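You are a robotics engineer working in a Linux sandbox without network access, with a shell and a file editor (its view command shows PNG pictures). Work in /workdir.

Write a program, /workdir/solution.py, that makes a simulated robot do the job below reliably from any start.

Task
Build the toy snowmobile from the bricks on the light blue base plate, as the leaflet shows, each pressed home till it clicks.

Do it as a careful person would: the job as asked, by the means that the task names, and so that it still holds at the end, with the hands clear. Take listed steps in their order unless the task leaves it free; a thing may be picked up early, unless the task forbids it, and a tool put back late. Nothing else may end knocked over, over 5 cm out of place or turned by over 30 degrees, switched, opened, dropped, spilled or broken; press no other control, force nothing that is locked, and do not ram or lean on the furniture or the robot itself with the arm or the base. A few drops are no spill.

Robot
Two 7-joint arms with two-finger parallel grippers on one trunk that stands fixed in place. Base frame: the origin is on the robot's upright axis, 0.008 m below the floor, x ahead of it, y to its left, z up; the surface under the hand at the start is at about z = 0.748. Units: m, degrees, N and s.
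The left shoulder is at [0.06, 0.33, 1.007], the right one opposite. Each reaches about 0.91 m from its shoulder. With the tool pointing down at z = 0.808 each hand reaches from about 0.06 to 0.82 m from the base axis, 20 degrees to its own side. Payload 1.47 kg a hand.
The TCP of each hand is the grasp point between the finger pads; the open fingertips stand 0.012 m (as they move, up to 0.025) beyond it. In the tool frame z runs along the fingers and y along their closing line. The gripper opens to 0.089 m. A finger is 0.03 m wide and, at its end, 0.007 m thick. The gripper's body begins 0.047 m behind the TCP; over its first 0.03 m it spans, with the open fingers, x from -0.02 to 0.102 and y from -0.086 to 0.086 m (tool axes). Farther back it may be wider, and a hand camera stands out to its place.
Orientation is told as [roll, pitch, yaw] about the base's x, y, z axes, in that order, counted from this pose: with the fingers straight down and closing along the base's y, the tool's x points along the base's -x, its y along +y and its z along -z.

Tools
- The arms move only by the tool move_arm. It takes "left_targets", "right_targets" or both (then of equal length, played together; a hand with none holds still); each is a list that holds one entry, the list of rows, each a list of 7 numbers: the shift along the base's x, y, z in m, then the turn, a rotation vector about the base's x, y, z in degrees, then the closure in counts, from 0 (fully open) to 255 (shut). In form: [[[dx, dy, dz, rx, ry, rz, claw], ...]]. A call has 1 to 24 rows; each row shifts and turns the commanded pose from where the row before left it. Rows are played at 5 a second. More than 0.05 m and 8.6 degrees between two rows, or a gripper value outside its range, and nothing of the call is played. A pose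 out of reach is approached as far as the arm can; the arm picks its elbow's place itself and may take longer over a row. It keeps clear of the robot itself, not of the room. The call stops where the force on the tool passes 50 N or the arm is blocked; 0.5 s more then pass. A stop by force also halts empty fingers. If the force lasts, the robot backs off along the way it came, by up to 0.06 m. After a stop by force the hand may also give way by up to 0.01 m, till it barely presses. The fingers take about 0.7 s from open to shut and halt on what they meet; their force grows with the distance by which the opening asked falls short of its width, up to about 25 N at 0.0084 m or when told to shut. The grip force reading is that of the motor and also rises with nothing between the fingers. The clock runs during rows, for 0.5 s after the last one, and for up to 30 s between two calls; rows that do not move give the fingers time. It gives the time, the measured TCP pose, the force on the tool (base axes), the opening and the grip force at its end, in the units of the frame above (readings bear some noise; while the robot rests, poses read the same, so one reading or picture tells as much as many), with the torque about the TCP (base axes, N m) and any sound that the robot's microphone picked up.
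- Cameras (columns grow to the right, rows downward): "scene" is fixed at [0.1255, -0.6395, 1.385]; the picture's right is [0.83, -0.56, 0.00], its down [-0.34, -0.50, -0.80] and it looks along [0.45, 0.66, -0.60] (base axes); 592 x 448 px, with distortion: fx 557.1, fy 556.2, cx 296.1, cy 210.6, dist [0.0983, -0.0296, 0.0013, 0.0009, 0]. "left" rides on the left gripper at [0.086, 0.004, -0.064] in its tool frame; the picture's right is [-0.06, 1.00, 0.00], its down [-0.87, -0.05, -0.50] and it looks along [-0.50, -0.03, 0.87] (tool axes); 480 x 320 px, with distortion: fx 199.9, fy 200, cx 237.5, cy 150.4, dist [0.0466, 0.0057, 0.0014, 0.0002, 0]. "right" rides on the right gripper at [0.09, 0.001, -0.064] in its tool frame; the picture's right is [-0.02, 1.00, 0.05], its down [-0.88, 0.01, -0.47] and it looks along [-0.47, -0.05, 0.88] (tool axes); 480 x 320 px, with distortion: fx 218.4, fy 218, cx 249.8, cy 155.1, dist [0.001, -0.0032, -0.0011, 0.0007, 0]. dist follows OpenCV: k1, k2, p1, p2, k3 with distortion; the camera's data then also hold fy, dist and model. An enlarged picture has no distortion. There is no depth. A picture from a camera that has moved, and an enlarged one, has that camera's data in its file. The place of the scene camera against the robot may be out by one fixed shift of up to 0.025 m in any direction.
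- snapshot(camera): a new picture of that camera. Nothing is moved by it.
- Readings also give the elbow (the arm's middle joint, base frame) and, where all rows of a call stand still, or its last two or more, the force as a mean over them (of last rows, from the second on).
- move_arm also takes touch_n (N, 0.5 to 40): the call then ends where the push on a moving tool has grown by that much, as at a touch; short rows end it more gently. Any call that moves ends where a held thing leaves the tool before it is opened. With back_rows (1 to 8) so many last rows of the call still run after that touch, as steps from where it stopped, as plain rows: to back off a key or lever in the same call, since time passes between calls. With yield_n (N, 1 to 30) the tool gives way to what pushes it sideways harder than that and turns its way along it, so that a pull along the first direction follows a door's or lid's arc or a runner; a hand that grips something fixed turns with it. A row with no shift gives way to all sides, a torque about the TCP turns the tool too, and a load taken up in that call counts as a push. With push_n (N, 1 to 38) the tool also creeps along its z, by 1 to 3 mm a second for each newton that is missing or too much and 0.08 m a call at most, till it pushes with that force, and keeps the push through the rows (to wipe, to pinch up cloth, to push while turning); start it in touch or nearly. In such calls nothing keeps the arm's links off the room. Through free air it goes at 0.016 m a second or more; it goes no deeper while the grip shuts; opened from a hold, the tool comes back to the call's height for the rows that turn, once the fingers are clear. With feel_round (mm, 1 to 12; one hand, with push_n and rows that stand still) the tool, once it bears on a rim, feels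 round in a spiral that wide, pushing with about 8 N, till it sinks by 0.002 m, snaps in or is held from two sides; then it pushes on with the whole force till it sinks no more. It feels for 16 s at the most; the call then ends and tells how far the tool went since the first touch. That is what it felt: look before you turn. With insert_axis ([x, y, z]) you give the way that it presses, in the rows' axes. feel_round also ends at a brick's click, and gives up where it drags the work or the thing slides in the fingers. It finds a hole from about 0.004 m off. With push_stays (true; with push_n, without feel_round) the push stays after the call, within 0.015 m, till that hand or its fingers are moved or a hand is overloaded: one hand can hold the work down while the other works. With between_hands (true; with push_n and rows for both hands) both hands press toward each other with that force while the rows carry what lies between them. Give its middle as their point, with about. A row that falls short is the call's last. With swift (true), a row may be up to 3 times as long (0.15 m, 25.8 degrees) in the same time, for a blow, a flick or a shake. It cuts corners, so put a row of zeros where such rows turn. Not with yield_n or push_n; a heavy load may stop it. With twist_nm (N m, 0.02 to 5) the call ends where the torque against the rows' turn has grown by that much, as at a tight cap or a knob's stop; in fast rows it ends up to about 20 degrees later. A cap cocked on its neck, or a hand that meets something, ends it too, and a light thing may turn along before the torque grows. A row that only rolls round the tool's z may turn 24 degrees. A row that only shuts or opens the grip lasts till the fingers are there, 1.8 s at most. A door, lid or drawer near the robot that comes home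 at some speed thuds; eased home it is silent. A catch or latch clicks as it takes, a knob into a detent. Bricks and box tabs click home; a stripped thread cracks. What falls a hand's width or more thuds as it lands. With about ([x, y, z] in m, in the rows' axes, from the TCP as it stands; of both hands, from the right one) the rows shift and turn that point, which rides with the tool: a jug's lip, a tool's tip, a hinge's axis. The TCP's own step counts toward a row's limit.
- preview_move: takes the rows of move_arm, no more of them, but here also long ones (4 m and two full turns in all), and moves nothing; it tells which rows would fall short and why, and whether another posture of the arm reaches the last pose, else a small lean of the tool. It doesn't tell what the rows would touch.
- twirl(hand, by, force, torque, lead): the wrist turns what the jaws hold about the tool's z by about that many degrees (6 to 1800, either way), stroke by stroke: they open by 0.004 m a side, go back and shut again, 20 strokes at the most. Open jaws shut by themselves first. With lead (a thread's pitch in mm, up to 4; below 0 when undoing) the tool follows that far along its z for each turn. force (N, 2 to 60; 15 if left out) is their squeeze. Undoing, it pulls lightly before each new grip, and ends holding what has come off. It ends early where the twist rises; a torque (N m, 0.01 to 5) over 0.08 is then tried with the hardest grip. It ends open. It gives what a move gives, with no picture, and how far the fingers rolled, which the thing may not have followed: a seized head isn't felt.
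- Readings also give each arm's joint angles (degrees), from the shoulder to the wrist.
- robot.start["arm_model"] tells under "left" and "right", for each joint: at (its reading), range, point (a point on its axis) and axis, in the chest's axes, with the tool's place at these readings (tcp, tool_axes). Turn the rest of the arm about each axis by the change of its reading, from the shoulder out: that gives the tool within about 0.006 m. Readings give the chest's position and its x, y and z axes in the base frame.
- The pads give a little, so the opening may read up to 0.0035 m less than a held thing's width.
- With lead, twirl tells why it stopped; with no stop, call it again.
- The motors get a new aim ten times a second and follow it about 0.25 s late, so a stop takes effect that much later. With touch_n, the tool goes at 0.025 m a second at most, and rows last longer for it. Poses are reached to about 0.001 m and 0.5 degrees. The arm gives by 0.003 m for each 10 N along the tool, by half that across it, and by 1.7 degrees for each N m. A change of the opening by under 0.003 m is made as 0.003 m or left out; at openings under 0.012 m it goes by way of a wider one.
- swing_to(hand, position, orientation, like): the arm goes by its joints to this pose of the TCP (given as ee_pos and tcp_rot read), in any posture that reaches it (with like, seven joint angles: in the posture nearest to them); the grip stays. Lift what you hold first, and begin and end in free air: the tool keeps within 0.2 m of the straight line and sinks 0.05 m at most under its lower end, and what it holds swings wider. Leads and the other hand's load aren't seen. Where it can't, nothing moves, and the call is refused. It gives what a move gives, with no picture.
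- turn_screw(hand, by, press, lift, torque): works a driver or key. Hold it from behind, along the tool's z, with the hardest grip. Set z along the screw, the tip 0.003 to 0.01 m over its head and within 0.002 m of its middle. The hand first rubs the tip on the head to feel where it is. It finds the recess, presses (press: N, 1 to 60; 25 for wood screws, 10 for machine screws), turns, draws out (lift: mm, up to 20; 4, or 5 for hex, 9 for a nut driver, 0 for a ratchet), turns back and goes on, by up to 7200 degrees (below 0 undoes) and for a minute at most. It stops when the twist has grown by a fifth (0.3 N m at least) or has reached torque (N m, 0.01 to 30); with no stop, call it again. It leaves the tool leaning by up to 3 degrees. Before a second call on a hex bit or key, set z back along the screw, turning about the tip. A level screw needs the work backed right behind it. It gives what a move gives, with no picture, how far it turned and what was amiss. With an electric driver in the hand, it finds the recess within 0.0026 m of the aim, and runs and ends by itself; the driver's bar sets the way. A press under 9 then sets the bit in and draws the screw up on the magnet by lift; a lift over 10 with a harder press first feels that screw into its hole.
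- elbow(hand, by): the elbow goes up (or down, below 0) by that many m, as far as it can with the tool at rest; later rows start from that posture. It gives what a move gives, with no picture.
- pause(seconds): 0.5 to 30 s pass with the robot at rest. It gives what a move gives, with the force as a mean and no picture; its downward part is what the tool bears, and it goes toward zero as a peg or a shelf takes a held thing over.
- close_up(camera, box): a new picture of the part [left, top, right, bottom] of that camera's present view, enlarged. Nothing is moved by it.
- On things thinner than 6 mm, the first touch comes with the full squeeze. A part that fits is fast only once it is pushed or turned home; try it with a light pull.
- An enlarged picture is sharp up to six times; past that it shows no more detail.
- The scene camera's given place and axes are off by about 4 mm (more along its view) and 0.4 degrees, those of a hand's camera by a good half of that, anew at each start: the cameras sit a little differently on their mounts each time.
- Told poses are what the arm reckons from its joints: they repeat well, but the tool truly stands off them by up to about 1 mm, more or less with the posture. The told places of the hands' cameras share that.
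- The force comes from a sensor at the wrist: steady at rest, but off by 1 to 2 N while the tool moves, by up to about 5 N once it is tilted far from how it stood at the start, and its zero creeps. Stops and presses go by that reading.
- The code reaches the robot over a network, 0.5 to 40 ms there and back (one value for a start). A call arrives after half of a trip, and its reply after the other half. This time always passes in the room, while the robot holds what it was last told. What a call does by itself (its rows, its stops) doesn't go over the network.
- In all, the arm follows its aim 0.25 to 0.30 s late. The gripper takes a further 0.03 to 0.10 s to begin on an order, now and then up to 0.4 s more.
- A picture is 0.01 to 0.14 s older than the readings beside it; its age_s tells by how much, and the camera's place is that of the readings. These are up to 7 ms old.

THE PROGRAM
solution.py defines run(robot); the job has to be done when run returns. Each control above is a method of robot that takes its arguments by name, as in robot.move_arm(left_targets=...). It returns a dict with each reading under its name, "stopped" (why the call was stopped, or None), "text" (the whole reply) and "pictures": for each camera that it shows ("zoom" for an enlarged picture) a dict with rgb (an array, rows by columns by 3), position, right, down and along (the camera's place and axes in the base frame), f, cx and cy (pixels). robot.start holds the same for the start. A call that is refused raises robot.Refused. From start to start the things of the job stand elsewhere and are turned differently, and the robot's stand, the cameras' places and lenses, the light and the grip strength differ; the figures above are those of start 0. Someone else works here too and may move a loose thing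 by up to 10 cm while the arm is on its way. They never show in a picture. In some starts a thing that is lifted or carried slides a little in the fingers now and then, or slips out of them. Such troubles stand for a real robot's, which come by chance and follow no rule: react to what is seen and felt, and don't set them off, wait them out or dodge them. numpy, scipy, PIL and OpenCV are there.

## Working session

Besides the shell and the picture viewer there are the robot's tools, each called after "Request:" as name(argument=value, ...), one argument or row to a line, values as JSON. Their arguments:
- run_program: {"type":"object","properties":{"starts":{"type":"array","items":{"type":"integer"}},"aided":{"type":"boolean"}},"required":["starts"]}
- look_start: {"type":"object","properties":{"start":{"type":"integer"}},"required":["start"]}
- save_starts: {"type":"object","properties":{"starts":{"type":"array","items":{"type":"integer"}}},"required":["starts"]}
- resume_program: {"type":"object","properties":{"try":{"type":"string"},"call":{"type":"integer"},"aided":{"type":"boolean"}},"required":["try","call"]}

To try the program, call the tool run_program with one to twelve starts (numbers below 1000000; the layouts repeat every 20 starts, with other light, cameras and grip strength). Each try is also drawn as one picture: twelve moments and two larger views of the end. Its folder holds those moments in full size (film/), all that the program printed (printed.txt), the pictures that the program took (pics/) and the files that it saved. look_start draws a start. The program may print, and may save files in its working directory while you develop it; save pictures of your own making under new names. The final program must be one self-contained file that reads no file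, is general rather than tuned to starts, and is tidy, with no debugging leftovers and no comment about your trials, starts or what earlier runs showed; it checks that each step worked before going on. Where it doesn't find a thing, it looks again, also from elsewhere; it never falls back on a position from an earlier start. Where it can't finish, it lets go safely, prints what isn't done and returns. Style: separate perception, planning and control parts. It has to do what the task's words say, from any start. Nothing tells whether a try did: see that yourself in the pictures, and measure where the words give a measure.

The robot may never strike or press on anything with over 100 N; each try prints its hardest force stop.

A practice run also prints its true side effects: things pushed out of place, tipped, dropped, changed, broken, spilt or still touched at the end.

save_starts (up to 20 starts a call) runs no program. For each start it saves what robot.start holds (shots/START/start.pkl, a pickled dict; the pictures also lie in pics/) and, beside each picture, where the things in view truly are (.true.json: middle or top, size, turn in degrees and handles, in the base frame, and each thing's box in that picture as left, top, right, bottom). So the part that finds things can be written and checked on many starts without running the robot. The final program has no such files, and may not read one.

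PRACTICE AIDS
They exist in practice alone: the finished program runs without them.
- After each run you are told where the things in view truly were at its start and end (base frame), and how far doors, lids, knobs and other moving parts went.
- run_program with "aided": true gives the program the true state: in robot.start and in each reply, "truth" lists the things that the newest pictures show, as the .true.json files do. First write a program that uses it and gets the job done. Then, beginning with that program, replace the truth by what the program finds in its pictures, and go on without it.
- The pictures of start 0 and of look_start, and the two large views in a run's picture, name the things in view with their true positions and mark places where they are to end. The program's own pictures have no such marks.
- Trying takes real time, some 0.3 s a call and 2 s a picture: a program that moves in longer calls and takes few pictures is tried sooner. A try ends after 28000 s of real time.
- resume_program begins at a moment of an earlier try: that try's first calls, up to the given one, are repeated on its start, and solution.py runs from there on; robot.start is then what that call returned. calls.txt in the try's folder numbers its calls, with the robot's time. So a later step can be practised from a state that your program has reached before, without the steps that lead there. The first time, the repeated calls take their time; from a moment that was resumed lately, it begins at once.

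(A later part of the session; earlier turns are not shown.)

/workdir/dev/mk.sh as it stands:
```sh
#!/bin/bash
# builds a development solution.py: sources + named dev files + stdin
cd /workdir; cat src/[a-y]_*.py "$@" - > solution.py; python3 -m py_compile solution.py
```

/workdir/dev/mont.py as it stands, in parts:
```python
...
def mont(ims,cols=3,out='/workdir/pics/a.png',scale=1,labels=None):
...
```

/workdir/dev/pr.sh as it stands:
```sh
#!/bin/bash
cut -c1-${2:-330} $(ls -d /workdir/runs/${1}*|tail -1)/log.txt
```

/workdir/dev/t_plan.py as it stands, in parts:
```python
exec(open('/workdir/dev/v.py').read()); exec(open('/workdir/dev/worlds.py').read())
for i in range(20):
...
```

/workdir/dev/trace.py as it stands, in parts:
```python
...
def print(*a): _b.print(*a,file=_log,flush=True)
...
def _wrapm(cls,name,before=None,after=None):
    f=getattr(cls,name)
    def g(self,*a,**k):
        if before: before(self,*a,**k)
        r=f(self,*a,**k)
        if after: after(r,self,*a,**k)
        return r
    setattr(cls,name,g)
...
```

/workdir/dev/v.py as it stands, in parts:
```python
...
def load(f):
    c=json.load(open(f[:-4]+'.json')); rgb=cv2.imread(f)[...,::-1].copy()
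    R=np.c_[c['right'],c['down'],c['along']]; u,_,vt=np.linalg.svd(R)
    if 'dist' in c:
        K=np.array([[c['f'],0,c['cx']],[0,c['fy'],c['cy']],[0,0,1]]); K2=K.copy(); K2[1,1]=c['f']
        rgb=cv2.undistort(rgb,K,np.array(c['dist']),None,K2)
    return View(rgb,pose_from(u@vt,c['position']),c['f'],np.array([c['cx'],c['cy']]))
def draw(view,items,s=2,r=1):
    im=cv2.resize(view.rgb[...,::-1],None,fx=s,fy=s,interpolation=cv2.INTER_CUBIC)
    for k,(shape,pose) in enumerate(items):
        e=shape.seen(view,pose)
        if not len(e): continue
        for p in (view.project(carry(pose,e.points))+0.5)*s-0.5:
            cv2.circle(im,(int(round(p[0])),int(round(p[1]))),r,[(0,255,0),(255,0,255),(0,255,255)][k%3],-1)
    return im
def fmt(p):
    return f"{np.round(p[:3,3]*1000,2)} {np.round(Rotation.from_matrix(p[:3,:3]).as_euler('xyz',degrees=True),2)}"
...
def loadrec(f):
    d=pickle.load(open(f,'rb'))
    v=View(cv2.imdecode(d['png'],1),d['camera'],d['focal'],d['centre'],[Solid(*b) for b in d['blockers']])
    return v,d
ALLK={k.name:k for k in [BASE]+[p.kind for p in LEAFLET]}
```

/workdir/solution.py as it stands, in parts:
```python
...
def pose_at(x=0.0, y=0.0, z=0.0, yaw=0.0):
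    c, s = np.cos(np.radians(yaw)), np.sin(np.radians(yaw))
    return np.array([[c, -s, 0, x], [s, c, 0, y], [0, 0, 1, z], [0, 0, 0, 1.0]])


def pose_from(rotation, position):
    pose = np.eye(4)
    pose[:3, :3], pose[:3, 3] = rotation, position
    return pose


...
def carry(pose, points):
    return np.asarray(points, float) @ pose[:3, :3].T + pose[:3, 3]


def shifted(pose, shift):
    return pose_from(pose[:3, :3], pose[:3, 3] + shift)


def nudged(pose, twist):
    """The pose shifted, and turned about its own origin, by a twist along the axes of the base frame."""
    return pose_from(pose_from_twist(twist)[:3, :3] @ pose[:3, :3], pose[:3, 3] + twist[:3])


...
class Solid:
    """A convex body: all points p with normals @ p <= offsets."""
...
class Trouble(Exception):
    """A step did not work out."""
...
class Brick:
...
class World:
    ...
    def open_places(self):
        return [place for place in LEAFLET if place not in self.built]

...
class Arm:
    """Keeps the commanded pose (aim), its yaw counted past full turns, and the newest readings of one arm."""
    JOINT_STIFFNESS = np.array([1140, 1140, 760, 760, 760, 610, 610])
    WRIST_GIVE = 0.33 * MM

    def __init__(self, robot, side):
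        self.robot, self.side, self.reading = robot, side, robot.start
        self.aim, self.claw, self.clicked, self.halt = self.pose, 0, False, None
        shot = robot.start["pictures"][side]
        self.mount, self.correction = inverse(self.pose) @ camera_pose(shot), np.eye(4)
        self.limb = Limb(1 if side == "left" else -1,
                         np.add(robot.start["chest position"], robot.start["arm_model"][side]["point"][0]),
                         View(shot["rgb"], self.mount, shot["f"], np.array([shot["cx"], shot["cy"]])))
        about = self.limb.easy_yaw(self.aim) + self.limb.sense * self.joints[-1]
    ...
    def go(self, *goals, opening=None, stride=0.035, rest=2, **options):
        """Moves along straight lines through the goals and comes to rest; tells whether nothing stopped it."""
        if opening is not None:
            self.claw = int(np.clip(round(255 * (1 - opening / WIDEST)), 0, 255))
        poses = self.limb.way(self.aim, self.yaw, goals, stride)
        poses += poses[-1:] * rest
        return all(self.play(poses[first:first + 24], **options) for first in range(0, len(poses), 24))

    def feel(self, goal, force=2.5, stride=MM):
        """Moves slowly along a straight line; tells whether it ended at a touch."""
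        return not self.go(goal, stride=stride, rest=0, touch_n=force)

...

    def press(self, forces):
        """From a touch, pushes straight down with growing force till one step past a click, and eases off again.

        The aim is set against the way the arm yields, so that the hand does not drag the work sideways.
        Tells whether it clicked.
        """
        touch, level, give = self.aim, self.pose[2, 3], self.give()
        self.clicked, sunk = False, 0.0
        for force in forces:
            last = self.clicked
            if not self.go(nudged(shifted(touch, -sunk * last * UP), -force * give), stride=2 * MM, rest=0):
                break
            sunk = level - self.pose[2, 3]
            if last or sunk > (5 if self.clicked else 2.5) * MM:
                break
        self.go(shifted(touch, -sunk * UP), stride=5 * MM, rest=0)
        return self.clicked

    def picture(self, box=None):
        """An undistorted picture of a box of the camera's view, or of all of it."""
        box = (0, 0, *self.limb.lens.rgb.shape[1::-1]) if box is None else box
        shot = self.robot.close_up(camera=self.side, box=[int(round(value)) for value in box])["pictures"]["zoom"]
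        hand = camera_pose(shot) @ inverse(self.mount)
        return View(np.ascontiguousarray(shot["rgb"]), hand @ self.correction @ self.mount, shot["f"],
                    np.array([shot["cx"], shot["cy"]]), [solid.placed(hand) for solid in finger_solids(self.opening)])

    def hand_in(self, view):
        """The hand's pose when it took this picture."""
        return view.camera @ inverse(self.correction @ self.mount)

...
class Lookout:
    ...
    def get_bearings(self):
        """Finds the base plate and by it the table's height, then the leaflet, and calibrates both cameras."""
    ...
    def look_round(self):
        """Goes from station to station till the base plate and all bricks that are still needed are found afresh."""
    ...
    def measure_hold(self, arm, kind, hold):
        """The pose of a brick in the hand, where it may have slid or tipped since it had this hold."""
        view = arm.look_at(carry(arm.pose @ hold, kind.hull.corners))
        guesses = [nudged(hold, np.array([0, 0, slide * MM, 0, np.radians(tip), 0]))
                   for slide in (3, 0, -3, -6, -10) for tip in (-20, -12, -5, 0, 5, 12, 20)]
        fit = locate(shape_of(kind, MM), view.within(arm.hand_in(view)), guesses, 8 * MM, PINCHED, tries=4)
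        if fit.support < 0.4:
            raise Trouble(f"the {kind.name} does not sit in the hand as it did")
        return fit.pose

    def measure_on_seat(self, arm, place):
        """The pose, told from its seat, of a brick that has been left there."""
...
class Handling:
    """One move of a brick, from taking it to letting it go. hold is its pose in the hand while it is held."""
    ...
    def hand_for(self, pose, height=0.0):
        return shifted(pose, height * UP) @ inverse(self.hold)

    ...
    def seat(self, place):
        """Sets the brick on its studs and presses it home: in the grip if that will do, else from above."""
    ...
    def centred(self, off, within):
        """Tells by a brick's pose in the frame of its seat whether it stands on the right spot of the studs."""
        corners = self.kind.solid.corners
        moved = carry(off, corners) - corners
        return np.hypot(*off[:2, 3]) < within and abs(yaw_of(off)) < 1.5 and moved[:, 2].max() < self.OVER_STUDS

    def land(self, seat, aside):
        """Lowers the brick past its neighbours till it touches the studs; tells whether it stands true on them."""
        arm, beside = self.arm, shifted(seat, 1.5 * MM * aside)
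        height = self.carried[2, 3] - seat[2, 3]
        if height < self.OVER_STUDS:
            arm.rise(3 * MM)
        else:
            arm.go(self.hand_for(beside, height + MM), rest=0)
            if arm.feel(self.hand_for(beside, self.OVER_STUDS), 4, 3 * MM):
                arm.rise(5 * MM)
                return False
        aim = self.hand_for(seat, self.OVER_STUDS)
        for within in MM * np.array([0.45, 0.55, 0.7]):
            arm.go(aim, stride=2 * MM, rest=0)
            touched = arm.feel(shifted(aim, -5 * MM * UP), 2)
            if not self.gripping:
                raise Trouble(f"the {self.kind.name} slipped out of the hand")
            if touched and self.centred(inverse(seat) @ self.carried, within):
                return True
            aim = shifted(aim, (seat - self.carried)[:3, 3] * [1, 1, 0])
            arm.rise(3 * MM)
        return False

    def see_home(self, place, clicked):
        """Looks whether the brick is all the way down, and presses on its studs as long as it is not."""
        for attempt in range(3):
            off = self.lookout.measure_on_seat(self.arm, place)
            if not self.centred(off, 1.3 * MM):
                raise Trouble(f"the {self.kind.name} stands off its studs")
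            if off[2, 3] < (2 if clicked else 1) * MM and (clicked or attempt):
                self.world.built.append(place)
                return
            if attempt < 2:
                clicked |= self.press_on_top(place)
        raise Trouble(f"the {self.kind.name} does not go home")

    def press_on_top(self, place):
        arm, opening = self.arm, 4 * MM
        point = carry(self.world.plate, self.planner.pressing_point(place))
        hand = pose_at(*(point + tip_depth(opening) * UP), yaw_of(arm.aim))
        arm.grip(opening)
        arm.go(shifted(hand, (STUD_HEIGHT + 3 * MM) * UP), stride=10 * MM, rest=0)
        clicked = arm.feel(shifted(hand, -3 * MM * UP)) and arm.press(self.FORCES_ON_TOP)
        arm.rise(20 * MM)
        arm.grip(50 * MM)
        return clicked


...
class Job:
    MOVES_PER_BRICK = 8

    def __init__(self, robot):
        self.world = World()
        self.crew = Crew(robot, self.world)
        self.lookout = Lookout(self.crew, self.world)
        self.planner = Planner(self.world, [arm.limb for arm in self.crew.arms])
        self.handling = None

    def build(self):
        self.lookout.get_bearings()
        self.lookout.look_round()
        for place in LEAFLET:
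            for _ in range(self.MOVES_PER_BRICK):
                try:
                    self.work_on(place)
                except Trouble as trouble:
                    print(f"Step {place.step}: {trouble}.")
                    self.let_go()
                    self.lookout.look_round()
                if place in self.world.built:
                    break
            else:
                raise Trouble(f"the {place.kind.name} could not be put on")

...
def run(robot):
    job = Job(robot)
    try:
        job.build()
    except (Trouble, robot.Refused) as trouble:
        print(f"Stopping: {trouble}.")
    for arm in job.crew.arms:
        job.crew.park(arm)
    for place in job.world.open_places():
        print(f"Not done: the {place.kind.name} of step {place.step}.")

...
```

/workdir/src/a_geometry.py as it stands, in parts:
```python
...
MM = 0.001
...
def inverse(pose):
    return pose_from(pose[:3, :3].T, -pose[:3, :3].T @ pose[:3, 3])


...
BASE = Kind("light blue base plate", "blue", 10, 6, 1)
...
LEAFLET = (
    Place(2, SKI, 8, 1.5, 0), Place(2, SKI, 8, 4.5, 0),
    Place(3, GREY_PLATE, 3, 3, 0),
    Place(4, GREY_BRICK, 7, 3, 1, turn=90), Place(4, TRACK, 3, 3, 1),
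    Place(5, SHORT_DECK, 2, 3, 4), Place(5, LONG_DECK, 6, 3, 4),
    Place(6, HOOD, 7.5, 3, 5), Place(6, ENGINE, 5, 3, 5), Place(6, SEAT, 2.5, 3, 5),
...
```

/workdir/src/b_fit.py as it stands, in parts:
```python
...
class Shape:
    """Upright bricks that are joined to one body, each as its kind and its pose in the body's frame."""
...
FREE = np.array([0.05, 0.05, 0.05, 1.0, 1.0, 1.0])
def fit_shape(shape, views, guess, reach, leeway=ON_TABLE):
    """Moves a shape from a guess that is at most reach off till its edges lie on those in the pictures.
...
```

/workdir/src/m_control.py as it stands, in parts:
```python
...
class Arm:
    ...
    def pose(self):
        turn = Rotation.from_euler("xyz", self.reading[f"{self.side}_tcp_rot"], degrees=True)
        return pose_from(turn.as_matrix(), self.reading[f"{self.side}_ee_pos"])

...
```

```bash
cd /workdir && dev/pr.sh 014 200 | grep -v '^rec\|miss \[' | sed -n '20,115p'
```

```text
loc#8 1 [509.07 -61.97 744.45] [ -0.02  -0.01 172.64] s0.81 o0.78 n1377 0.1s
  [23] l [509.3 -62.2 782.8] [0.0,-0.2,172.5] d[ 0.1 -0.   0. ] F[-0.1,-0.4,0.1] w11.7 {'touch_n': 2.5} STOP 
  [24] l [509.3 -62.2 797.4] [0.0,-0.2,172.5] d[ 0.1 -0.  -0.4] F[0.0,-0.4,-0.3] w11.7   
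table 0.7475 [-0.55 -0.76 -0.11] [ 0.06 -0.18 -0.  ]
  [25] l [ 299.9  450.  1020. ] [0.0,0.3,-119.5] d[-0.1 -0.   0. ] F[-0.3,-0.7,-0.2] w11.7   
  [26] r [509.3 -61.5 860.6] [0.0,0.1,15.0] d[ 0.2  0.5 -0.1] F[0.1,0.1,-0.2] w88.9   
loc#9 1 [506.08 -61.96 744.85] [  0.18  -0.5  172.66] s0.89 o0.98 n1756 0.1s
  [28] r [509.4 -61.6 861. ] [0.0,0.1,-74.9] d[0.3 0.4 0.3] F[-0.1,0.2,-0.2] w88.9   
loc#10 1 [509.24 -58.34 744.83] [ -0.38  -0.17 172.69] s0.80 o0.69 n1880 0.1s
  [30] r [509.5 -61.6 861. ] [-0.3,0.2,-179.7] d[0.4 0.4 0.3] F[0.1,0.1,-0.3] w88.9   
loc#11 1 [513.05 -62.08 745.23] [ -0.16   0.33 172.67] s0.85 o0.98 n1747 0.1s
  [32] r [509.4 -61.6 860.7] [0.1,-0.1,90.1] d[ 0.3  0.4 -0. ] F[0.0,0.4,-0.4] w88.9   
loc#12 1 [508.91 -64.75 745.23] [  0.26  -0.06 172.69] s0.87 o0.75 n1873 0.1s
camera [ 2.54 -0.52  2.45] [-0.04 -0.39 -0.32] plate [509.54 -61.57 747.5 ] [  0.     0.   172.37] 0.29
  [34] r [509.6 -61.5 796.9] [0.1,-0.2,172.4] d[0.1 0.1 0.1] F[0.0,0.3,-0.3] w11.7   
loc#13 1 [509.64 -61.71 747.49] [ -0.01  -0.01 172.38] s0.85 o0.97 n1250 0.1s
  [36] r [509.7 -61.1 783. ] [0.1,-0.2,172.4] d[0.2 0.5 0. ] F[0.2,0.2,0.2] w11.7 {'touch_n': 2.5} STOP 
  [37] r [509.7 -61.4 797.8] [0.1,-0.2,172.4] d[ 0.2  0.2 -0.2] F[0.0,0.6,-0.2] w11.7   
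table 0.7477 [ 2.54 -0.52  2.66] [-0.04 -0.39 -0.32]
  [38] r [ 385.6 -232.6 1058. ] [0.1,0.1,-7.5] d[ 0.2  0.  -0.7] F[0.1,0.4,-0.6] w88.4   
  [39] r [ 380.3 -239.6 1070.2] [0.1,-0.1,0.2] d[0.3 0.4 0.2] F[-0.1,0.3,-0.3] w88.4   
loc#14 1 [509.8  -61.34 747.64] [ -0.01  -0.01 172.39] s0.83 o0.71 n1958 0.1s
  [52] l [ 359.2  294.  1057.4] [0.0,0.5,62.1] d[-0.2 -0.2  0.3] F[-0.5,-0.8,0.2] w88.9   
  [53] l [ 379.8  239.7 1069.4] [-0.1,0.4,0.0] d[-0.2 -0.3 -0.6] F[-0.4,-0.6,-0.3] w88.9   
  [60] r [ 600.  -179.9 1069.7] [0.1,-0.1,0.2] d[ 0.   0.1 -0.3] F[-0.1,0.6,0.0] w88.4   
missing [] clutter [[400.0, -548.0, 146.0], [637.0, -652.0, 93.0], [505.0, -615.0, 88.0], [458.0, -605.0, 50.0]]
===== black 1x4 plate R final=True cost 0.0 hold [  0.     0.   -26.58] [ 0. -0.  0.] from [ 528.37 -244.38  747.7 ] [ -0.    -0.   108.77] to [465.4  -31.19 754.06] [ -0.01  -0.01 172.39] T78
  [63] l [ 300.  450. 1020.] [-0.1,0.3,56.9] d[ 0. -0. -0.] F[-0.6,-0.6,-0.3] w88.9   
  [64] r [ 548.2 -226.   882.8] [-0.2,-0.1,179.4] d[-0.3  0.3  0.2] F[-0.3,0.6,-0.1] w31.2   
  [65] r [ 528.4 -244.1  809.4] [-0.1,0.1,108.7] d[-0.   0.3  0.1] F[-0.2,0.5,0.3] w31.2   
loc#31 1 [ 528.28 -244.71  748.02] [  0.    -0.   109.01] s0.70 o0.87 n214 0.0s
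  [67] r [ 528.2 -244.3  805.1] [-0.1,0.0,109.0] d[-0.1  0.4  0.5] F[0.0,0.6,0.1] w31.2   
  [68] r [ 528.3 -244.5  774.5] [0.0,0.0,109.2] d[-0.   0.2 -0.1] F[-0.1,0.4,-0.1] w31.2 {'touch_n': 4}  
  [69] r [ 528.3 -244.5  774.5] [0.0,0.0,109.2] d[-0.   0.2 -0.1] F[-0.1,0.8,0.1] w15.6   
  [70] r [465.3 -31.  815.5] [-0.1,0.0,172.5] d[-0.1  0.2 -0.1] F[-0.1,0.5,-0.1] w15.6   
loc#32 1 [  0.4    0.28 -27.35] [ 0.05 -0.25 -0.2 ] s0.57 o0.71 n304 0.1s
loc#33 1 [509.75 -61.82 747.86] [ -0.01  -0.01 172.36] s0.86 o0.98 n1094 0.1s
  [73] r [465.4 -31.  816.6] [-0.1,0.0,172.5] d[-0.3  0.4  0.1] F[-0.1,0.5,-0.1] w15.6   
  [74] r [466.  -31.  787.3] [0.0,0.0,172.5] d[0.3 0.4 0.2] F[0.2,0.5,0.1] w15.6 {'touch_n': 4}  
  [75] r [465.9 -31.1 787.1] [-0.1,0.0,172.4] d[0.2 0.3 0. ] F[0.0,0.5,0.3] w15.6   
  [76] r [465.9 -31.1 785. ] [-0.1,0.0,172.4] d[0.2 0.3 0. ] F[-0.1,0.3,0.3] w15.6 {'touch_n': 2} STOP 
   off [-0.05 -0.39  3.37] [-0.04 -0.24 -0.16] True
  [77] r [465.9 -31.1 785. ] [-0.1,0.0,172.5] d[0.2 0.3 0. ] F[0.0,0.3,0.2] w24.0   
  [78] r [465.8 -31.8 820.2] [-0.1,0.0,172.4] d[ 0.1 -0.4  0.2] F[-0.2,0.6,0.0] w24.0   
loc#34 1 [509.92 -61.35 747.65] [ -0.01  -0.01 172.29] s0.87 o0.97 n1133 0.1s
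loc#35 1 [465.19 -30.78 757.34] [  0.05  -0.15 172.27] s0.58 o0.75 n342 0.1s
   off [ 0.43 -0.29  3.27] [ 0.07 -0.14 -0.01] True
  [81] r [465.8 -31.8 820.1] [-0.1,0.0,172.4] d[ 0.1 -0.4  0.1] F[0.1,0.4,-0.1] w3.5   
  [82] r [465.9 -31.6 795.9] [0.0,0.0,172.4] d[ 0.3 -0.5 -0.3] F[0.0,0.3,-0.2] w3.5   
  [83] r [466.1 -31.2 792.8] [0.0,0.0,172.4] d[ 0.5 -0.1  0. ] F[-0.2,0.3,0.3] w3.5 {'touch_n': 2.5} STOP 
  [84] r [465.7 -32.2 791.1] [0.4,0.0,172.7] d[3.  0.1 5.6] F[1.0,-1.2,10.0] w0.0   
  [85] r [465.6 -34.  789.3] [0.3,0.0,172.4] d[0. 0. 0.] F[-0.6,-0.2,2.3] w3.5  STOP ['heard: click','stopped in row 3 (right hand): the held thing left the tool; the commanded pose is now the measure
  [86] r [465.2 -31.  790.2] [0.2,-0.1,172.5] d[-0.4  0.1 -0.9] F[-0.3,0.7,-0.2] w4.0   
PRESS top True
  [87] r [465.5 -30.9 809.9] [-0.1,-0.2,172.5] d[-0.1  0.2 -1.2] F[-0.1,0.4,0.1] w4.0   
  [88] r [465.5 -30.9 809.9] [-0.1,-0.2,172.5] d[-0.1  0.2 -1.2] F[-0.1,0.6,0.1] w50.4   
loc#36 1 [510.71 -57.5  747.68] [ -0.02  -0.01 171.89] s0.87 o0.97 n1097 0.1s
loc#37 1 [466.28 -27.1  754.06] [ -0.08  -0.2  171.84] s0.79 o0.90 n341 0.1s
   off [ 0.27  0.16 -0.05] [-0.07 -0.19 -0.05] True
===== black 1x4 plate L final=True cost 0.0 hold [ -0.     0.   -26.58] [  0.  -0. 180.] from [418.34 219.36 747.69] [ -0.    -0.   109.09] to [459.81 -74.49 754.09] [ 0.02  0.01 -8.11] T114
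  [91] r [ 299.6 -450.1 1019.4] [0.1,0.1,109.7] d[-0.4 -0.1 -0.6] F[-0.4,0.5,-0.4] w50.4   
  [92] l [390.9 272.7 858.9] [-0.4,0.4,-124.9] d[ 0.2 -0.5  0.5] F[-0.5,-0.2,-0.2] w31.9   
  [93] l [418.5 219.1 809.2] [-0.2,0.3,-70.7] d[ 0.2 -0.3 -0.1] F[-0.9,-0.8,0.0] w31.9   
loc#38 1 [419.52 219.34 747.74] [  0.     0.   108.99] s0.70 o0.88 n214 0.0s
  [95] l [419.9 219.5 804.7] [-0.3,0.3,-70.7] d[0.4 0.2 0.4] F[-0.2,-0.8,0.2] w31.9   
  [96] l [419.6 219.1 774.8] [-0.2,0.3,-70.7] d[ 0.1 -0.2  0.5] F[-0.6,-0.6,0.0] w31.9 {'touch_n': 4}  
  [97] l [419.5 218.9 773.8] [-0.2,0.3,-70.7] d[ 0.1 -0.6 -0. ] F[-0.2,-0.5,0.2] w31.9   
  [98] l [419.5 218.9 773.9] [-0.2,0.3,-70.7] d[ 0.1 -0.6  0.1] F[-0.4,-0.5,0.1] w15.6   
  [99] l [460.2 -74.5 815.3] [-0.2,0.4,172.4] d[ 0.4 -0.  -0.4] F[-0.6,-0.9,-0.1] w15.6   
loc#39 1 [  0.5   -0.14 -26.04] [  -0.03    0.47 -179.95] s0.67 o0.78 n306 0.1s
loc#40 2 [510.34 -57.61 749.12] [ -0.    -0.01 172.24] s0.86 o0.83 n1348 0.1s
  [102] l [460.2 -75.7 816.3] [-0.3,0.9,172.3] d[ 0.4 -0.6 -0. ] F[-0.6,-0.4,-0.2] w15.6   
  [103] l [459.2 -75.5 786.9] [-0.4,0.8,172.4] d[-0.6 -0.4 -0.2] F[-0.4,-0.1,-0.5] w15.6 {'touch_n': 4}  
  [104] l [459.4 -75.5 787.3] [-0.3,0.9,172.4] d[-0.4 -0.4  0.2] F[-0.3,-0.2,-0.3] w15.6   
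  [105] l [459.4 -75.6 784.5] [-0.3,0.8,172.4] d[-0.4 -0.5  0. ] F[-0.5,-0.5,0.5] w15.6 {'touch_n': 2} STOP 
   off [-0.18 -0.42  2.93] [ 0.26 -0.33  0.21] False
  [106] l [459.5 -75.5 787.6] [-0.3,0.9,172.4] d[-0.3 -0.4  0.1] F[-0.4,-0.7,-0.4] w15.6   
  [107] l [460.5 -75.2 787.4] [-0.3,0.8,172.4] d[ 0.5 -0.5  0.3] F[-0.2,-0.4,-0.6] w15.6   
  [108] l [460.6 -75.3 785.2] [-0.3,0.8,172.4] d[ 0.6 -0.6  0. ] F[-0.5,-0.4,0.3] w15.6 {'touch_n': 2} STOP 
   off [0.96 0.04 3.63] [ 0.26 -0.33  0.21] False
  [109] l [460.6 -75.3 788.1] [-0.3,0.9,172.4] d[ 0.6 -0.6 -0.1] F[-0.3,-0.5,-0.2] w15.6   
  [110] l [459.1 -74.4 787. ] [-0.3,0.9,172.4] d[ 0.   0.2 -0.1] F[-0.4,-0.7,-0.3] w15.6   
  [111] l [459.5 -74.5 784.9] [-0.3,0.8,172.4] d[0.4 0.1 0. ] F[-0.3,-0.6,0.4] w15.6 {'touch_n': 2} STOP 
   off [-0.23  0.68  3.33] [ 0.26 -0.33  0.21] False
  [112] l [459.4 -74.6 788.1] [-0.3,0.9,172.4] d[ 0.3 -0.   0.2] F[-0.8,-0.6,-0.3] w15.6   
loc#41 1 [  0.76  -0.14 -26.27] [  -0.05    0.7  -179.98] s0.65 o0.75 n306 0.1s
loc#42 2 [510.86 -57.86 748.81] [ -0.01  -0.   172.34] s0.86 o0.81 n1211 0.1s
   off [-1.12  0.84  6.61] [ 0.24 -0.2   0.08] False
  [115] l [460.6 -75.5 789.2] [-0.3,0.9,172.4] d[ 0.1 -0.   0.1] F[-0.6,-0.6,0.0] w15.6   
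  [116] l [461.  -76.2 787. ] [-0.3,0.8,172.4] d[ 0.5 -0.7  0. ] F[-0.4,-0.9,-0.2] w15.6 {'touch_n': 4}  
  [117] l [460.9 -76.2 787.1] [-0.3,0.9,172.4] d[ 0.4 -0.7  0.1] F[-0.4,-0.8,-0.2] w15.6   
  [118] l [460.5 -75.7 785.2] [-0.3,0.8,172.4] d[ 0.  -0.2  0. ] F[-0.7,-0.6,0.2] w15.6 {'touch_n': 2} STOP 
   off [ 0.07 -0.1   3.71] [ 0.24 -0.1   0.08] True
  [119] l [460.4 -75.7 785.1] [-0.3,0.8,172.4] d[-0.1 -0.2 -0.1] F[-0.6,-0.4,-0.2] w24.0   
  [120] l [460.5 -75.7 820.3] [-0.3,0.8,172.4] d[ 0.  -0.2  0.1] F[-0.2,-0.2,-0.3] w24.0   
loc#43 2 [510.44 -57.95 748.99] [ -0.    -0.01 172.38] s0.85 o0.79 n1387 0.1s
```

```bash
cd /workdir && dev/pr.sh 014 330 | grep -v '^rec\|miss \[' | sed -n '116,150p'; grep '^Step\|^Stop' runs/014_start20/log.txt; grep '\[85\]' runs/014_start20/log.txt
```

```text
loc#44 1 [460.44 -75.6  759.18] [ -0.03  -0.32 172.48] s0.80 o0.89 n341 0.1s
   off [-0.79  0.13  3.78] [-0.03 -0.31  0.1 ] True
  [123] l [460.5 -75.7 820.2] [-0.3,0.8,172.4] d[ 0.  -0.2  0. ] F[-0.3,-0.2,-0.3] w3.5   
  [124] l [459.7 -75.7 796.9] [-0.2,0.3,172.4] d[ 0.  -0.3 -0.6] F[-0.4,-0.5,0.0] w3.5   
  [125] l [459.9 -75.8 794.3] [-0.2,0.4,172.4] d[ 0.2 -0.4  0. ] F[-0.8,-0.6,-0.1] w3.5 {'touch_n': 2.5} STOP 
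  [126] l [460.1 -75.4 793.8] [0.1,0.3,172.3] d[ 1.8 -2.8  8. ] F[0.3,-0.7,11.8] w0.0   
  [127] l [460.2 -75.2 793.8] [0.0,0.2,172.3] d[ 2.8 -4.5 13.6] F[1.0,-1.0,18.9] w0.0   
  [128] l [460.2 -75.3 793.8] [-0.3,0.2,172.3] d[ 3.6 -6.2 18.6] F[0.3,-0.7,26.7] w0.0   
  [129] l [460.2 -75.2 793.8] [-0.1,0.2,172.7] d[ 4.4 -7.8 23.5] F[1.4,-0.8,33.6] w0.0   
  [130] l [460.1 -75.2 793.7] [0.0,0.4,172.7] d[ 5.  -9.2 27.7] F[0.0,1.1,40.5] w0.0   
  [131] l [460.1 -75.3 793.7] [-0.1,0.3,172.7] d[  5.5 -10.4  31.2] F[-0.6,0.4,46.2] w0.0   
  [132] l [460.1 -75.1 794.2] [-0.3,0.1,172.7] d[0. 0. 0.] F[-0.8,-0.4,1.0] w3.5  STOP ['stopped in row 7 (left hand): the held thing left the tool; the commanded pose is now the measured one']
PRESS top False
  [133] l [460.  -74.9 814.5] [-0.3,0.1,172.7] d[-0.1  0.2  0.3] F[-0.6,-0.4,-0.2] w4.0   
  [134] l [460.  -74.9 814.4] [-0.3,0.1,172.7] d[-0.1  0.2  0.2] F[-0.6,-0.4,-0.2] w49.9   
loc#45 2 [510.5  -57.6  748.78] [  0.    -0.01 172.34] s0.87 o0.84 n1357 0.1s
loc#46 1 [460.41 -74.5  759.  ] [ -0.    -0.26 172.16] s0.79 o0.91 n341 0.1s
   off [-0.61 -0.58  3.82] [-0.   -0.25 -0.18] True
  [137] l [460.  -74.9 814.4] [-0.3,0.1,172.7] d[-0.1  0.2  0.2] F[-0.7,-0.5,-0.3] w4.4   
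  [138] l [459.7 -74.6 797.1] [0.0,0.1,172.8] d[-0.   0.4 -0.2] F[-0.6,0.0,-0.3] w4.4   
  [139] l [459.5 -75.  794.3] [0.1,0.1,172.8] d[-0.2  0.   0. ] F[-0.5,-0.6,-0.3] w4.0 {'touch_n': 2.5} STOP 
  [140] l [459.7 -75.2 793.8] [0.1,-0.1,172.7] d[ 1.4 -3.   8. ] F[-0.2,-1.0,11.7] w0.0   
  [141] l [460.  -75.2 793.7] [0.0,-0.1,172.7] d[ 2.6 -4.9 13.5] F[-0.9,-0.8,19.1] w0.0   
  [142] l [459.8 -75.1 793.6] [0.2,0.2,172.7] d[ 3.2 -6.4 18.4] F[0.0,-0.6,26.3] w0.0   
  [143] l [459.9 -75.3 793.6] [0.0,0.1,172.7] d[ 4.1 -8.3 23.3] F[-1.1,-0.8,33.6] w0.0   
  [144] l [459.8 -75.2 793.6] [0.1,0.2,172.7] d[ 4.7 -9.6 27.6] F[-0.1,-0.6,40.8] w0.0   
  [145] l [459.8 -75.2 793.5] [0.0,0.2,172.7] d[  5.2 -10.7  31. ] F[-0.7,0.0,46.1] w0.0   
  [146] l [459.9 -75.  793.9] [0.0,0.0,172.7] d[ 0.2 -0.   0.4] F[-0.5,-0.3,0.4] w0.0   
PRESS top False
  [147] l [459.7 -75.2 813.5] [0.0,-0.1,172.7] d[0. 0. 0.] F[-1.1,-0.3,-0.4] w4.0  STOP ['stopped in row 3 (left hand): the held thing left the tool; the commanded pose is now the measured one']
  [148] l [459.7 -75.2 813.5] [0.0,-0.1,172.7] d[ 0.  -0.2  0. ] F[-1.1,-0.4,-0.4] w4.0   
  [149] l [459.7 -75.2 813.5] [0.0,-0.1,172.7] d[ 0.  -0.2  0. ] F[-0.9,-0.3,-0.4] w49.9   
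loc#47 2 [510.5  -57.49 748.98] [ -0.    -0.   172.32] s0.87 o0.83 n1350 0.1s
loc#48 1 [460.53 -74.57 759.22] [  0.02  -0.29 172.  ] s0.79 o0.91 n341 0.1s
   off [-0.76 -0.39  3.84] [ 0.02 -0.29 -0.31] True
Step 2: the black 1x4 plate does not go home.
Step 2: no black 1x4 plate is to be seen.
Step 2: no black 1x4 plate is to be seen.
Step 2: no black 1x4 plate is to be seen.
Step 2: no black 1x4 plate is to be seen.
Step 2: no black 1x4 plate is to be seen.
Step 2: no black 1x4 plate is to be seen.
Step 2: no black 1x4 plate is to be seen.
Stopping: the black 1x4 plate could not be put on.
  [85] r [465.6 -34.  789.3] [0.3,0.0,172.4] d[0. 0. 0.] F[-0.6,-0.2,2.3] w3.5  STOP ['heard: click','stopped in row 3 (right hand): the held thing left the tool; the commanded pose is now the measured one']
```

```bash
cd /workdir && cat > dev/ed.py <<'E'
G='src/a_geometry.py'; F='src/b_fit.py'; S='src/c_scene.py'; P='src/g_plan.py'; C='src/m_control.py'; N='src/n_look.py'; W='src/p_work.py'
def sub(f,a,b,n=1):
    s=open(f).read(); assert s.count(a)>=1,(f,a); open(f,'w').write(s.replace(a,b) if n==0 else s.replace(a,b,n))
def between(f,a,b,new):
    s=open(f).read(); i=s.index(a); j=s.index(b,i+1) if b else len(s); open(f,'w').write(s[:i]+new+s[j:])
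E
cat > /tmp/t.py <<'E'
exec(open('/workdir/dev/v.py').read())
def L(n):
    v,d=loadrec(f'/workdir/runs/014_start20/loc{n:03d}.pkl'); return v,d,Shape([(ALLK[a],b) for a,b in d['parts']],1.5*MM if d['parts'][0][0]==BASE.name else MM)
for n in (40,42,43,45,47):
    v,d,sh=L(n)
    f=fit_shape(sh,[v],d['pose'],MM,FREE)
    print(n,'level',fmt(d['pose']@LEAFLET[1].pose),'free',fmt(f.pose@LEAFLET[1].pose),round(f.support,3))
    if n>42:
        v2,d2,sh2=L(n+1); print('    cam diff',fmt(inverse(v.camera)@v2.camera))
        v2p=replace(v2,blockers=v.blockers)
        f2=fit_shape(sh,[v,v2p],f.pose,MM,FREE)
        print('    off',fmt(inverse(f.pose@LEAFLET[1].pose)@d2['pose']),'both',fmt(inverse(f2.pose@LEAFLET[1].pose)@d2['pose']))
ims=[]
for n in (32,39,40,44):
    v,d,sh=L(n); ims.append(draw(v,[(sh,d['pose'])],1.6))
mont(ims,2)
E
python3 /tmp/t.py; cat runs/014_start20/pics/020_zoom.json
```

```text
40 level [459.54 -74.92 755.52] [ -0.    -0.01 172.24] free [459.54 -74.92 755.52] [ -0.04  -0.03 172.25] 0.863
42 level [460.09 -75.26 755.21] [ -0.01  -0.   172.34] free [460.09 -75.25 755.14] [ -0.08   0.01 172.34] 0.862
43 level [459.68 -75.37 755.4 ] [ -0.    -0.01 172.38] free [459.68 -75.37 755.42] [ -0.    -0.04 172.38] 0.856
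    cam diff [-0.1  -0.04  0.09] [-0.  0. -0.]
    off [-0.78  0.13  3.76] [-0.03 -0.28  0.09] both [-0.79  0.1   3.62] [-0.08 -0.23  0.08]
45 level [459.73 -74.99 755.19] [  0.    -0.01 172.34] free [459.73 -74.99 755.2 ] [ -0.    -0.03 172.34] 0.869
    cam diff [-0.1   0.01  0.01] [-0.   -0.01 -0.  ]
    off [-0.61 -0.58  3.8 ] [-0.   -0.23 -0.19] both [-0.62 -0.61  3.66] [-0.06 -0.18 -0.2 ]
47 level [459.72 -74.86 755.38] [ -0.    -0.   172.32] free [459.72 -74.86 755.36] [ -0.04  -0.02 172.32] 0.868
    cam diff [0. 0. 0.] [0. 0. 0.]
    off [-0.76 -0.4   3.86] [ 0.06 -0.27 -0.32] both [-0.73 -0.49  3.67] [-0.01 -0.22 -0.37]cat: runs/014_start20/pics/020_zoom.json: No such file or directory
```

View /workdir/pics/a.png

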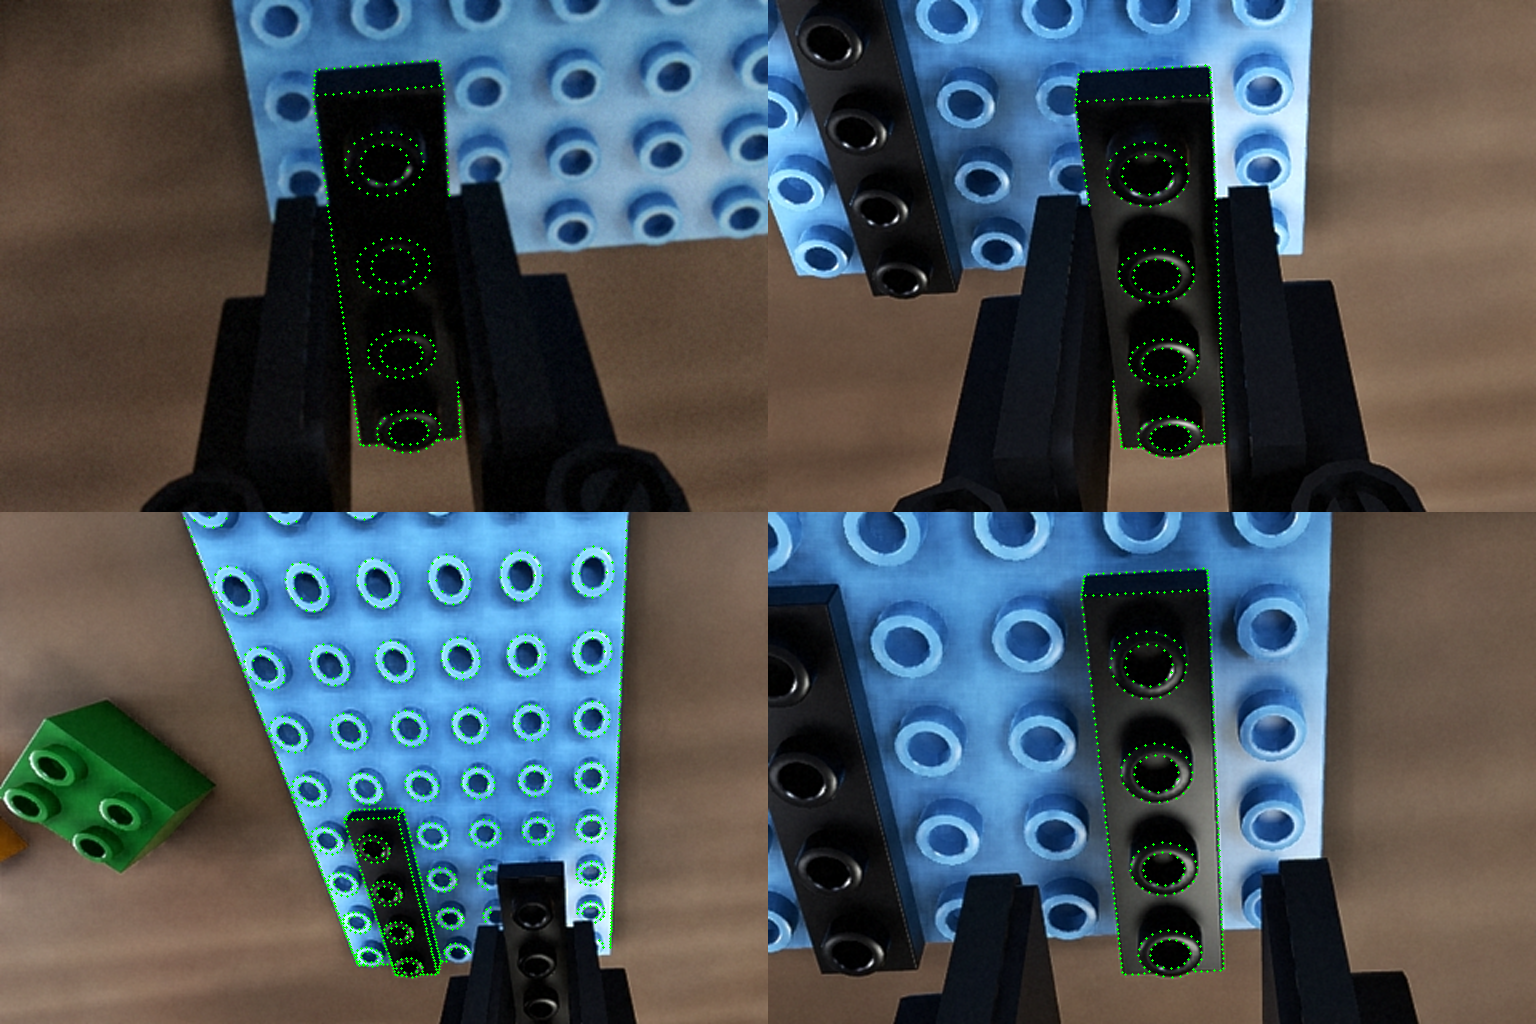

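```bash
cd /workdir && python3 - <<'E'
exec(open('dev/ed.py').read())
between(C,'    def press(self, forces):','    def picture(self','''    def press(self, forces):
        """From a touch, rubs round lightly so that the studs find their holes, then pushes till a click and eases off.

        The aim is set against the way the arm yields, so that the hand does not drag the work sideways.
        Tells whether it clicked.
        """
        touch, level, give = self.aim, self.pose[2, 3], self.give()
        self.clicked = False
        bearing = nudged(touch, -self.RUB_FORCE * give)
        circle = [carry(pose_at(yaw=angle), [self.RUB_RADIUS, 0, 0]) for angle in range(0, 500, 45)]
        if self.go(bearing, *(shifted(bearing, shift) for shift in circle), bearing, stride=2 * MM, rest=0):
            for force in forces:
                if self.clicked or level - self.pose[2, 3] > 3 * MM:
                    break
                if not self.go(nudged(touch, -force * give), stride=2 * MM, rest=0):
                    break
        self.go(pose_from(touch[:3, :3], self.pose[:3, 3]), stride=5 * MM, rest=0)
        return self.clicked

''')
sub(C,'''    WRIST_GIVE = 0.33 * MM
''','''    WRIST_GIVE = 0.33 * MM
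    RUB_FORCE, RUB_RADIUS = 4, 1.6 * MM
''')
between(W,'        aim = self.hand_for(seat, self.OVER_STUDS)\n','    def see_home','''        arm.go(self.hand_for(seat, self.OVER_STUDS), stride=2 * MM, rest=0)
        touched = arm.feel(self.hand_for(seat), 2)
        if not self.gripping:
            raise Trouble(f"the {self.kind.name} slipped out of the hand")
        return touched and self.centred(inverse(seat) @ self.carried, 1.2 * MM)

''')
sub(W,'arm, opening = self.arm, 4 * MM','arm, opening = self.arm, 0')
sub(N,'''        return fit.pose

    def measure_on_seat''','''        return inverse(arm.pose) @ arm.hand_in(view) @ fit.pose

    def measure_on_seat''')
sub(W,'''        self.lookout.get_bearings()
        self.lookout.look_round()
        for place in LEAFLET:''','''        for place in self.world.open_places():''')
sub(W,'''        job.build()
''','''        job.survey()
        job.build()
''')
sub(W,'''    def build(self):''','''    def survey(self):
        self.lookout.get_bearings()
        self.lookout.look_round()

    def build(self):''')
E
cat >> dev/trace.py <<'E'
_KN={k.name:k for k in [BASE]+[p.kind for p in LEAFLET]}
def _save(job,*a):
    w=job.world; r=job.crew.arms[0].robot
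    if not hasattr(job,'_saved'): job._saved=1; _pk.dump(dict(r.start),open('start.pkl','wb'))
    n=r._n-1+getattr(r,'_off',0)
    _pk.dump(dict(w=(w.table,w.rim,w.plate,w.board,[LEAFLET.index(p) for p in w.built],[(b.kind.name,b.pose) for b in w.loose],[(c.normals,c.offsets,c.corners) for c in w.clutter]),
        arms=[dict(aim=a.aim,yaw=a.yaw,claw=a.claw,correction=a.correction,reading={k:v for k,v in a.reading.items() if k!='pictures'}) for a in job.crew.arms]),open(f'state{n}.pkl','wb'))
    print('state',n)
_wrapm(Job,'work_on',before=_save)
def resumed(robot,folder,n):
    import glob
    folder=glob.glob(f'/workdir/runs/{folder}')[0]
    robot.start=_pk.load(open(folder+'/start.pkl','rb')); d=_pk.load(open(f'{folder}/state{n}.pkl','rb'))
    job=Job(robot); w=job.world
    w.table,w.rim,w.plate,w.board,b,l,c=d['w']; w.built=[LEAFLET[i] for i in b]; w.loose=[Brick(_KN[k],p) for k,p in l]; w.clutter=[Solid(*x) for x in c]
    for a,s in zip(job.crew.arms,d['arms']): vars(a).update(s)
    return job
E
cat > dev/offs.py <<'E'
_offs=iter([(1,0,0),(0,1.2,0),(0.9,0.9,0),(1.2,0,0),(0,1.5,0),(0,1,0),(0,0.5,1.2),(1,0,0),(0,1,2),(0,1.3,0),(1.6,0,0),(0,1.2,0),(1.4,1.4,0)]+[(0,0,0)]*100)
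_land=Handling.land
def _l2(self,seat,aside):
    if not hasattr(self,'_o'):
        self._o=o=next(_offs); print('OFFSET',o); seat=seat@pose_at(o[0]*MM,o[1]*MM,0,o[2])
    return _land(self,seat,aside)
Handling.land=_l2
E
dev/mk.sh dev/trace.py dev/offs.py </dev/null; sed -i 's/self.centred(off, 1.3 \* MM)/self.centred(off, 2.3 * MM)/; s/abs(yaw_of(off)) < 1.5/abs(yaw_of(off)) < 2.5/; s/MOVES_PER_BRICK = 8/MOVES_PER_BRICK = 2/' solution.py
```

```text
(no output)
```

Request:
run_program(
  starts=[20,26],
)

```text
start 20: the program ran to its end; ended at 492 s after 348 calls; force stops 0; side effects: sled is still touched; picture: runs/015_start20/film.png
truly, at the start (base frame, m): light blue base plate middle [0.51, -0.061, 0.753], turned 173.0 degrees; black one-by-four building plate middle [0.419, 0.22, 0.753], turned 109.0 degrees; black one-by-four building plate middle [0.529, -0.244, 0.753], turned 109.0 degrees; grey two-by-four building plate middle [0.454, 0.316, 0.753], turned 106.0 degrees; black two-by-four brick middle [0.587, -0.258, 0.759], turned 84.0 degrees; grey two-by-four brick middle [0.663, -0.294, 0.759], turned -34.0 degrees; red two-by-six building plate middle [0.652, 0.303, 0.753], turned 104.0 degrees; red two-by-two building plate middle [0.413, -0.243, 0.753], turned 55.0 degrees; black two-by-three brick middle [0.42, -0.308, 0.759], turned 162.0 degrees; red two-by-two brick middle [0.647, -0.002, 0.759], turned 92.0 degrees; red two-by-three sloped brick middle [0.572, 0.243, 0.759], turned 163.0 degrees; white two-by-two sloped brick middle [0.644, 0.135, 0.759], turned 100.0 degrees; green two-by-two brick middle [0.519, 0.037, 0.759], turned 118.0 degrees; yellow two-by-two brick middle [0.52, 0.104, 0.759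], turned -88.0 degrees; leaflet middle [0.834, 0.003, 0.88], turned -101.0 degrees
truly, at the end (base frame, m): light blue base plate middle [0.298, -0.449, 0.959], turned 124.0 degrees; black one-by-four building plate middle [0.242, -0.409, 0.966], turned -56.0 degrees; black one-by-four building plate middle [0.282, -0.383, 0.965], turned 123.0 degrees; grey two-by-four building plate middle [0.307, -0.463, 0.965], turned -56.0 degrees; black two-by-four brick middle [0.315, -0.476, 0.978], turned 124.0 degrees; grey two-by-four brick middle [0.28, -0.423, 0.978], turned 34.0 degrees; red two-by-six building plate middle [0.289, -0.436, 0.991], turned -56.0 degrees; red two-by-two building plate middle [0.324, -0.489, 0.991], turned 34.0 degrees; black two-by-three brick middle [0.42, -0.308, 0.759], turned 162.0 degrees; red two-by-two brick middle [0.298, -0.449, 1.004], turned 34.0 degrees; red two-by-three sloped brick middle [0.276, -0.416, 1.004], turned 124.0 degrees; white two-by-two sloped brick middle [0.644, 0.135, 0.759], turned 100.0 degrees; green two-by-two brick middle [0.519, 0.037, 0.759], turned 118.0 degrees; yellow two-by-two brick middle [0.52, 0.104, 0.759], turned -88.0 degrees; white peg tub middle [0.403, -0.578, 0.766], turned -117.0 degrees; yellow peg middle [0.507, -0.62, 0.756], turned -106.0 degrees

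start 26: the program ran to its end; ended at 231 s after 218 calls; force stops 0; side effects: none; picture: runs/015_start26/film.png
truly, at the start (base frame, m): light blue base plate middle [0.545, 0.053, 0.737], turned 118.0 degrees; black one-by-four building plate middle [0.481, 0.363, 0.737], turned 134.0 degrees; black one-by-four building plate middle [0.372, 0.243, 0.737], turned -47.0 degrees; grey two-by-four building plate middle [0.656, 0.335, 0.737], turned -116.0 degrees; black two-by-four brick middle [0.643, 0.237, 0.743], turned -143.0 degrees; grey two-by-four brick middle [0.47, 0.279, 0.743], turned 123.0 degrees; red two-by-six building plate middle [0.531, -0.116, 0.737], turned 62.0 degrees; red two-by-two building plate middle [0.473, -0.065, 0.737], turned 101.0 degrees; black two-by-three brick middle [0.433, 0.026, 0.743], turned -130.0 degrees; red two-by-two brick middle [0.327, 0.218, 0.743], turned 65.0 degrees; red two-by-three sloped brick middle [0.403, -0.261, 0.743], turned 122.0 degrees; white two-by-two sloped brick middle [0.341, 0.314, 0.743], turned 91.0 degrees; green two-by-two brick middle [0.542, -0.203, 0.743], turned 96.0 degrees; yellow two-by-two brick middle [0.647, 0.138, 0.743], turned -82.0 degrees; white peg tub middle [0.442, -0.491, 0.75], turned -110.0 degrees
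truly, at the end (base frame, m): light blue base plate middle [0.548, 0.058, 0.737], turned 119.0 degrees; black one-by-four building plate middle [0.481, 0.363, 0.737], turned 134.0 degrees; black one-by-four building plate middle [0.537, 0.125, 0.745], turned -61.0 degrees; grey two-by-four building plate middle [0.656, 0.335, 0.737], turned -116.0 degrees; black two-by-four brick middle [0.643, 0.237, 0.743], turned -143.0 degrees; grey two-by-four brick middle [0.47, 0.279, 0.743], turned 123.0 degrees; red two-by-six building plate middle [0.531, -0.116, 0.737], turned 62.0 degrees; red two-by-two building plate middle [0.473, -0.065, 0.737], turned 101.0 degrees; black two-by-three brick middle [0.433, 0.026, 0.743], turned -130.0 degrees; red two-by-two brick middle [0.326, 0.217, 0.743], turned 65.0 degrees; red two-by-three sloped brick middle [0.403, -0.261, 0.743], turned 122.0 degrees; white two-by-two sloped brick middle [0.341, 0.314, 0.743], turned 91.0 degrees; green two-by-two brick middle [0.542, -0.203, 0.743], turned 96.0 degrees; yellow two-by-two brick middle [0.647, 0.138, 0.743], turned -82.0 degrees; white peg tub middle [0.442, -0.491, 0.75], turned -110.0 degrees; yellow peg middle [0.565, -0.501, 0.74], turned -117.0 degrees
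```

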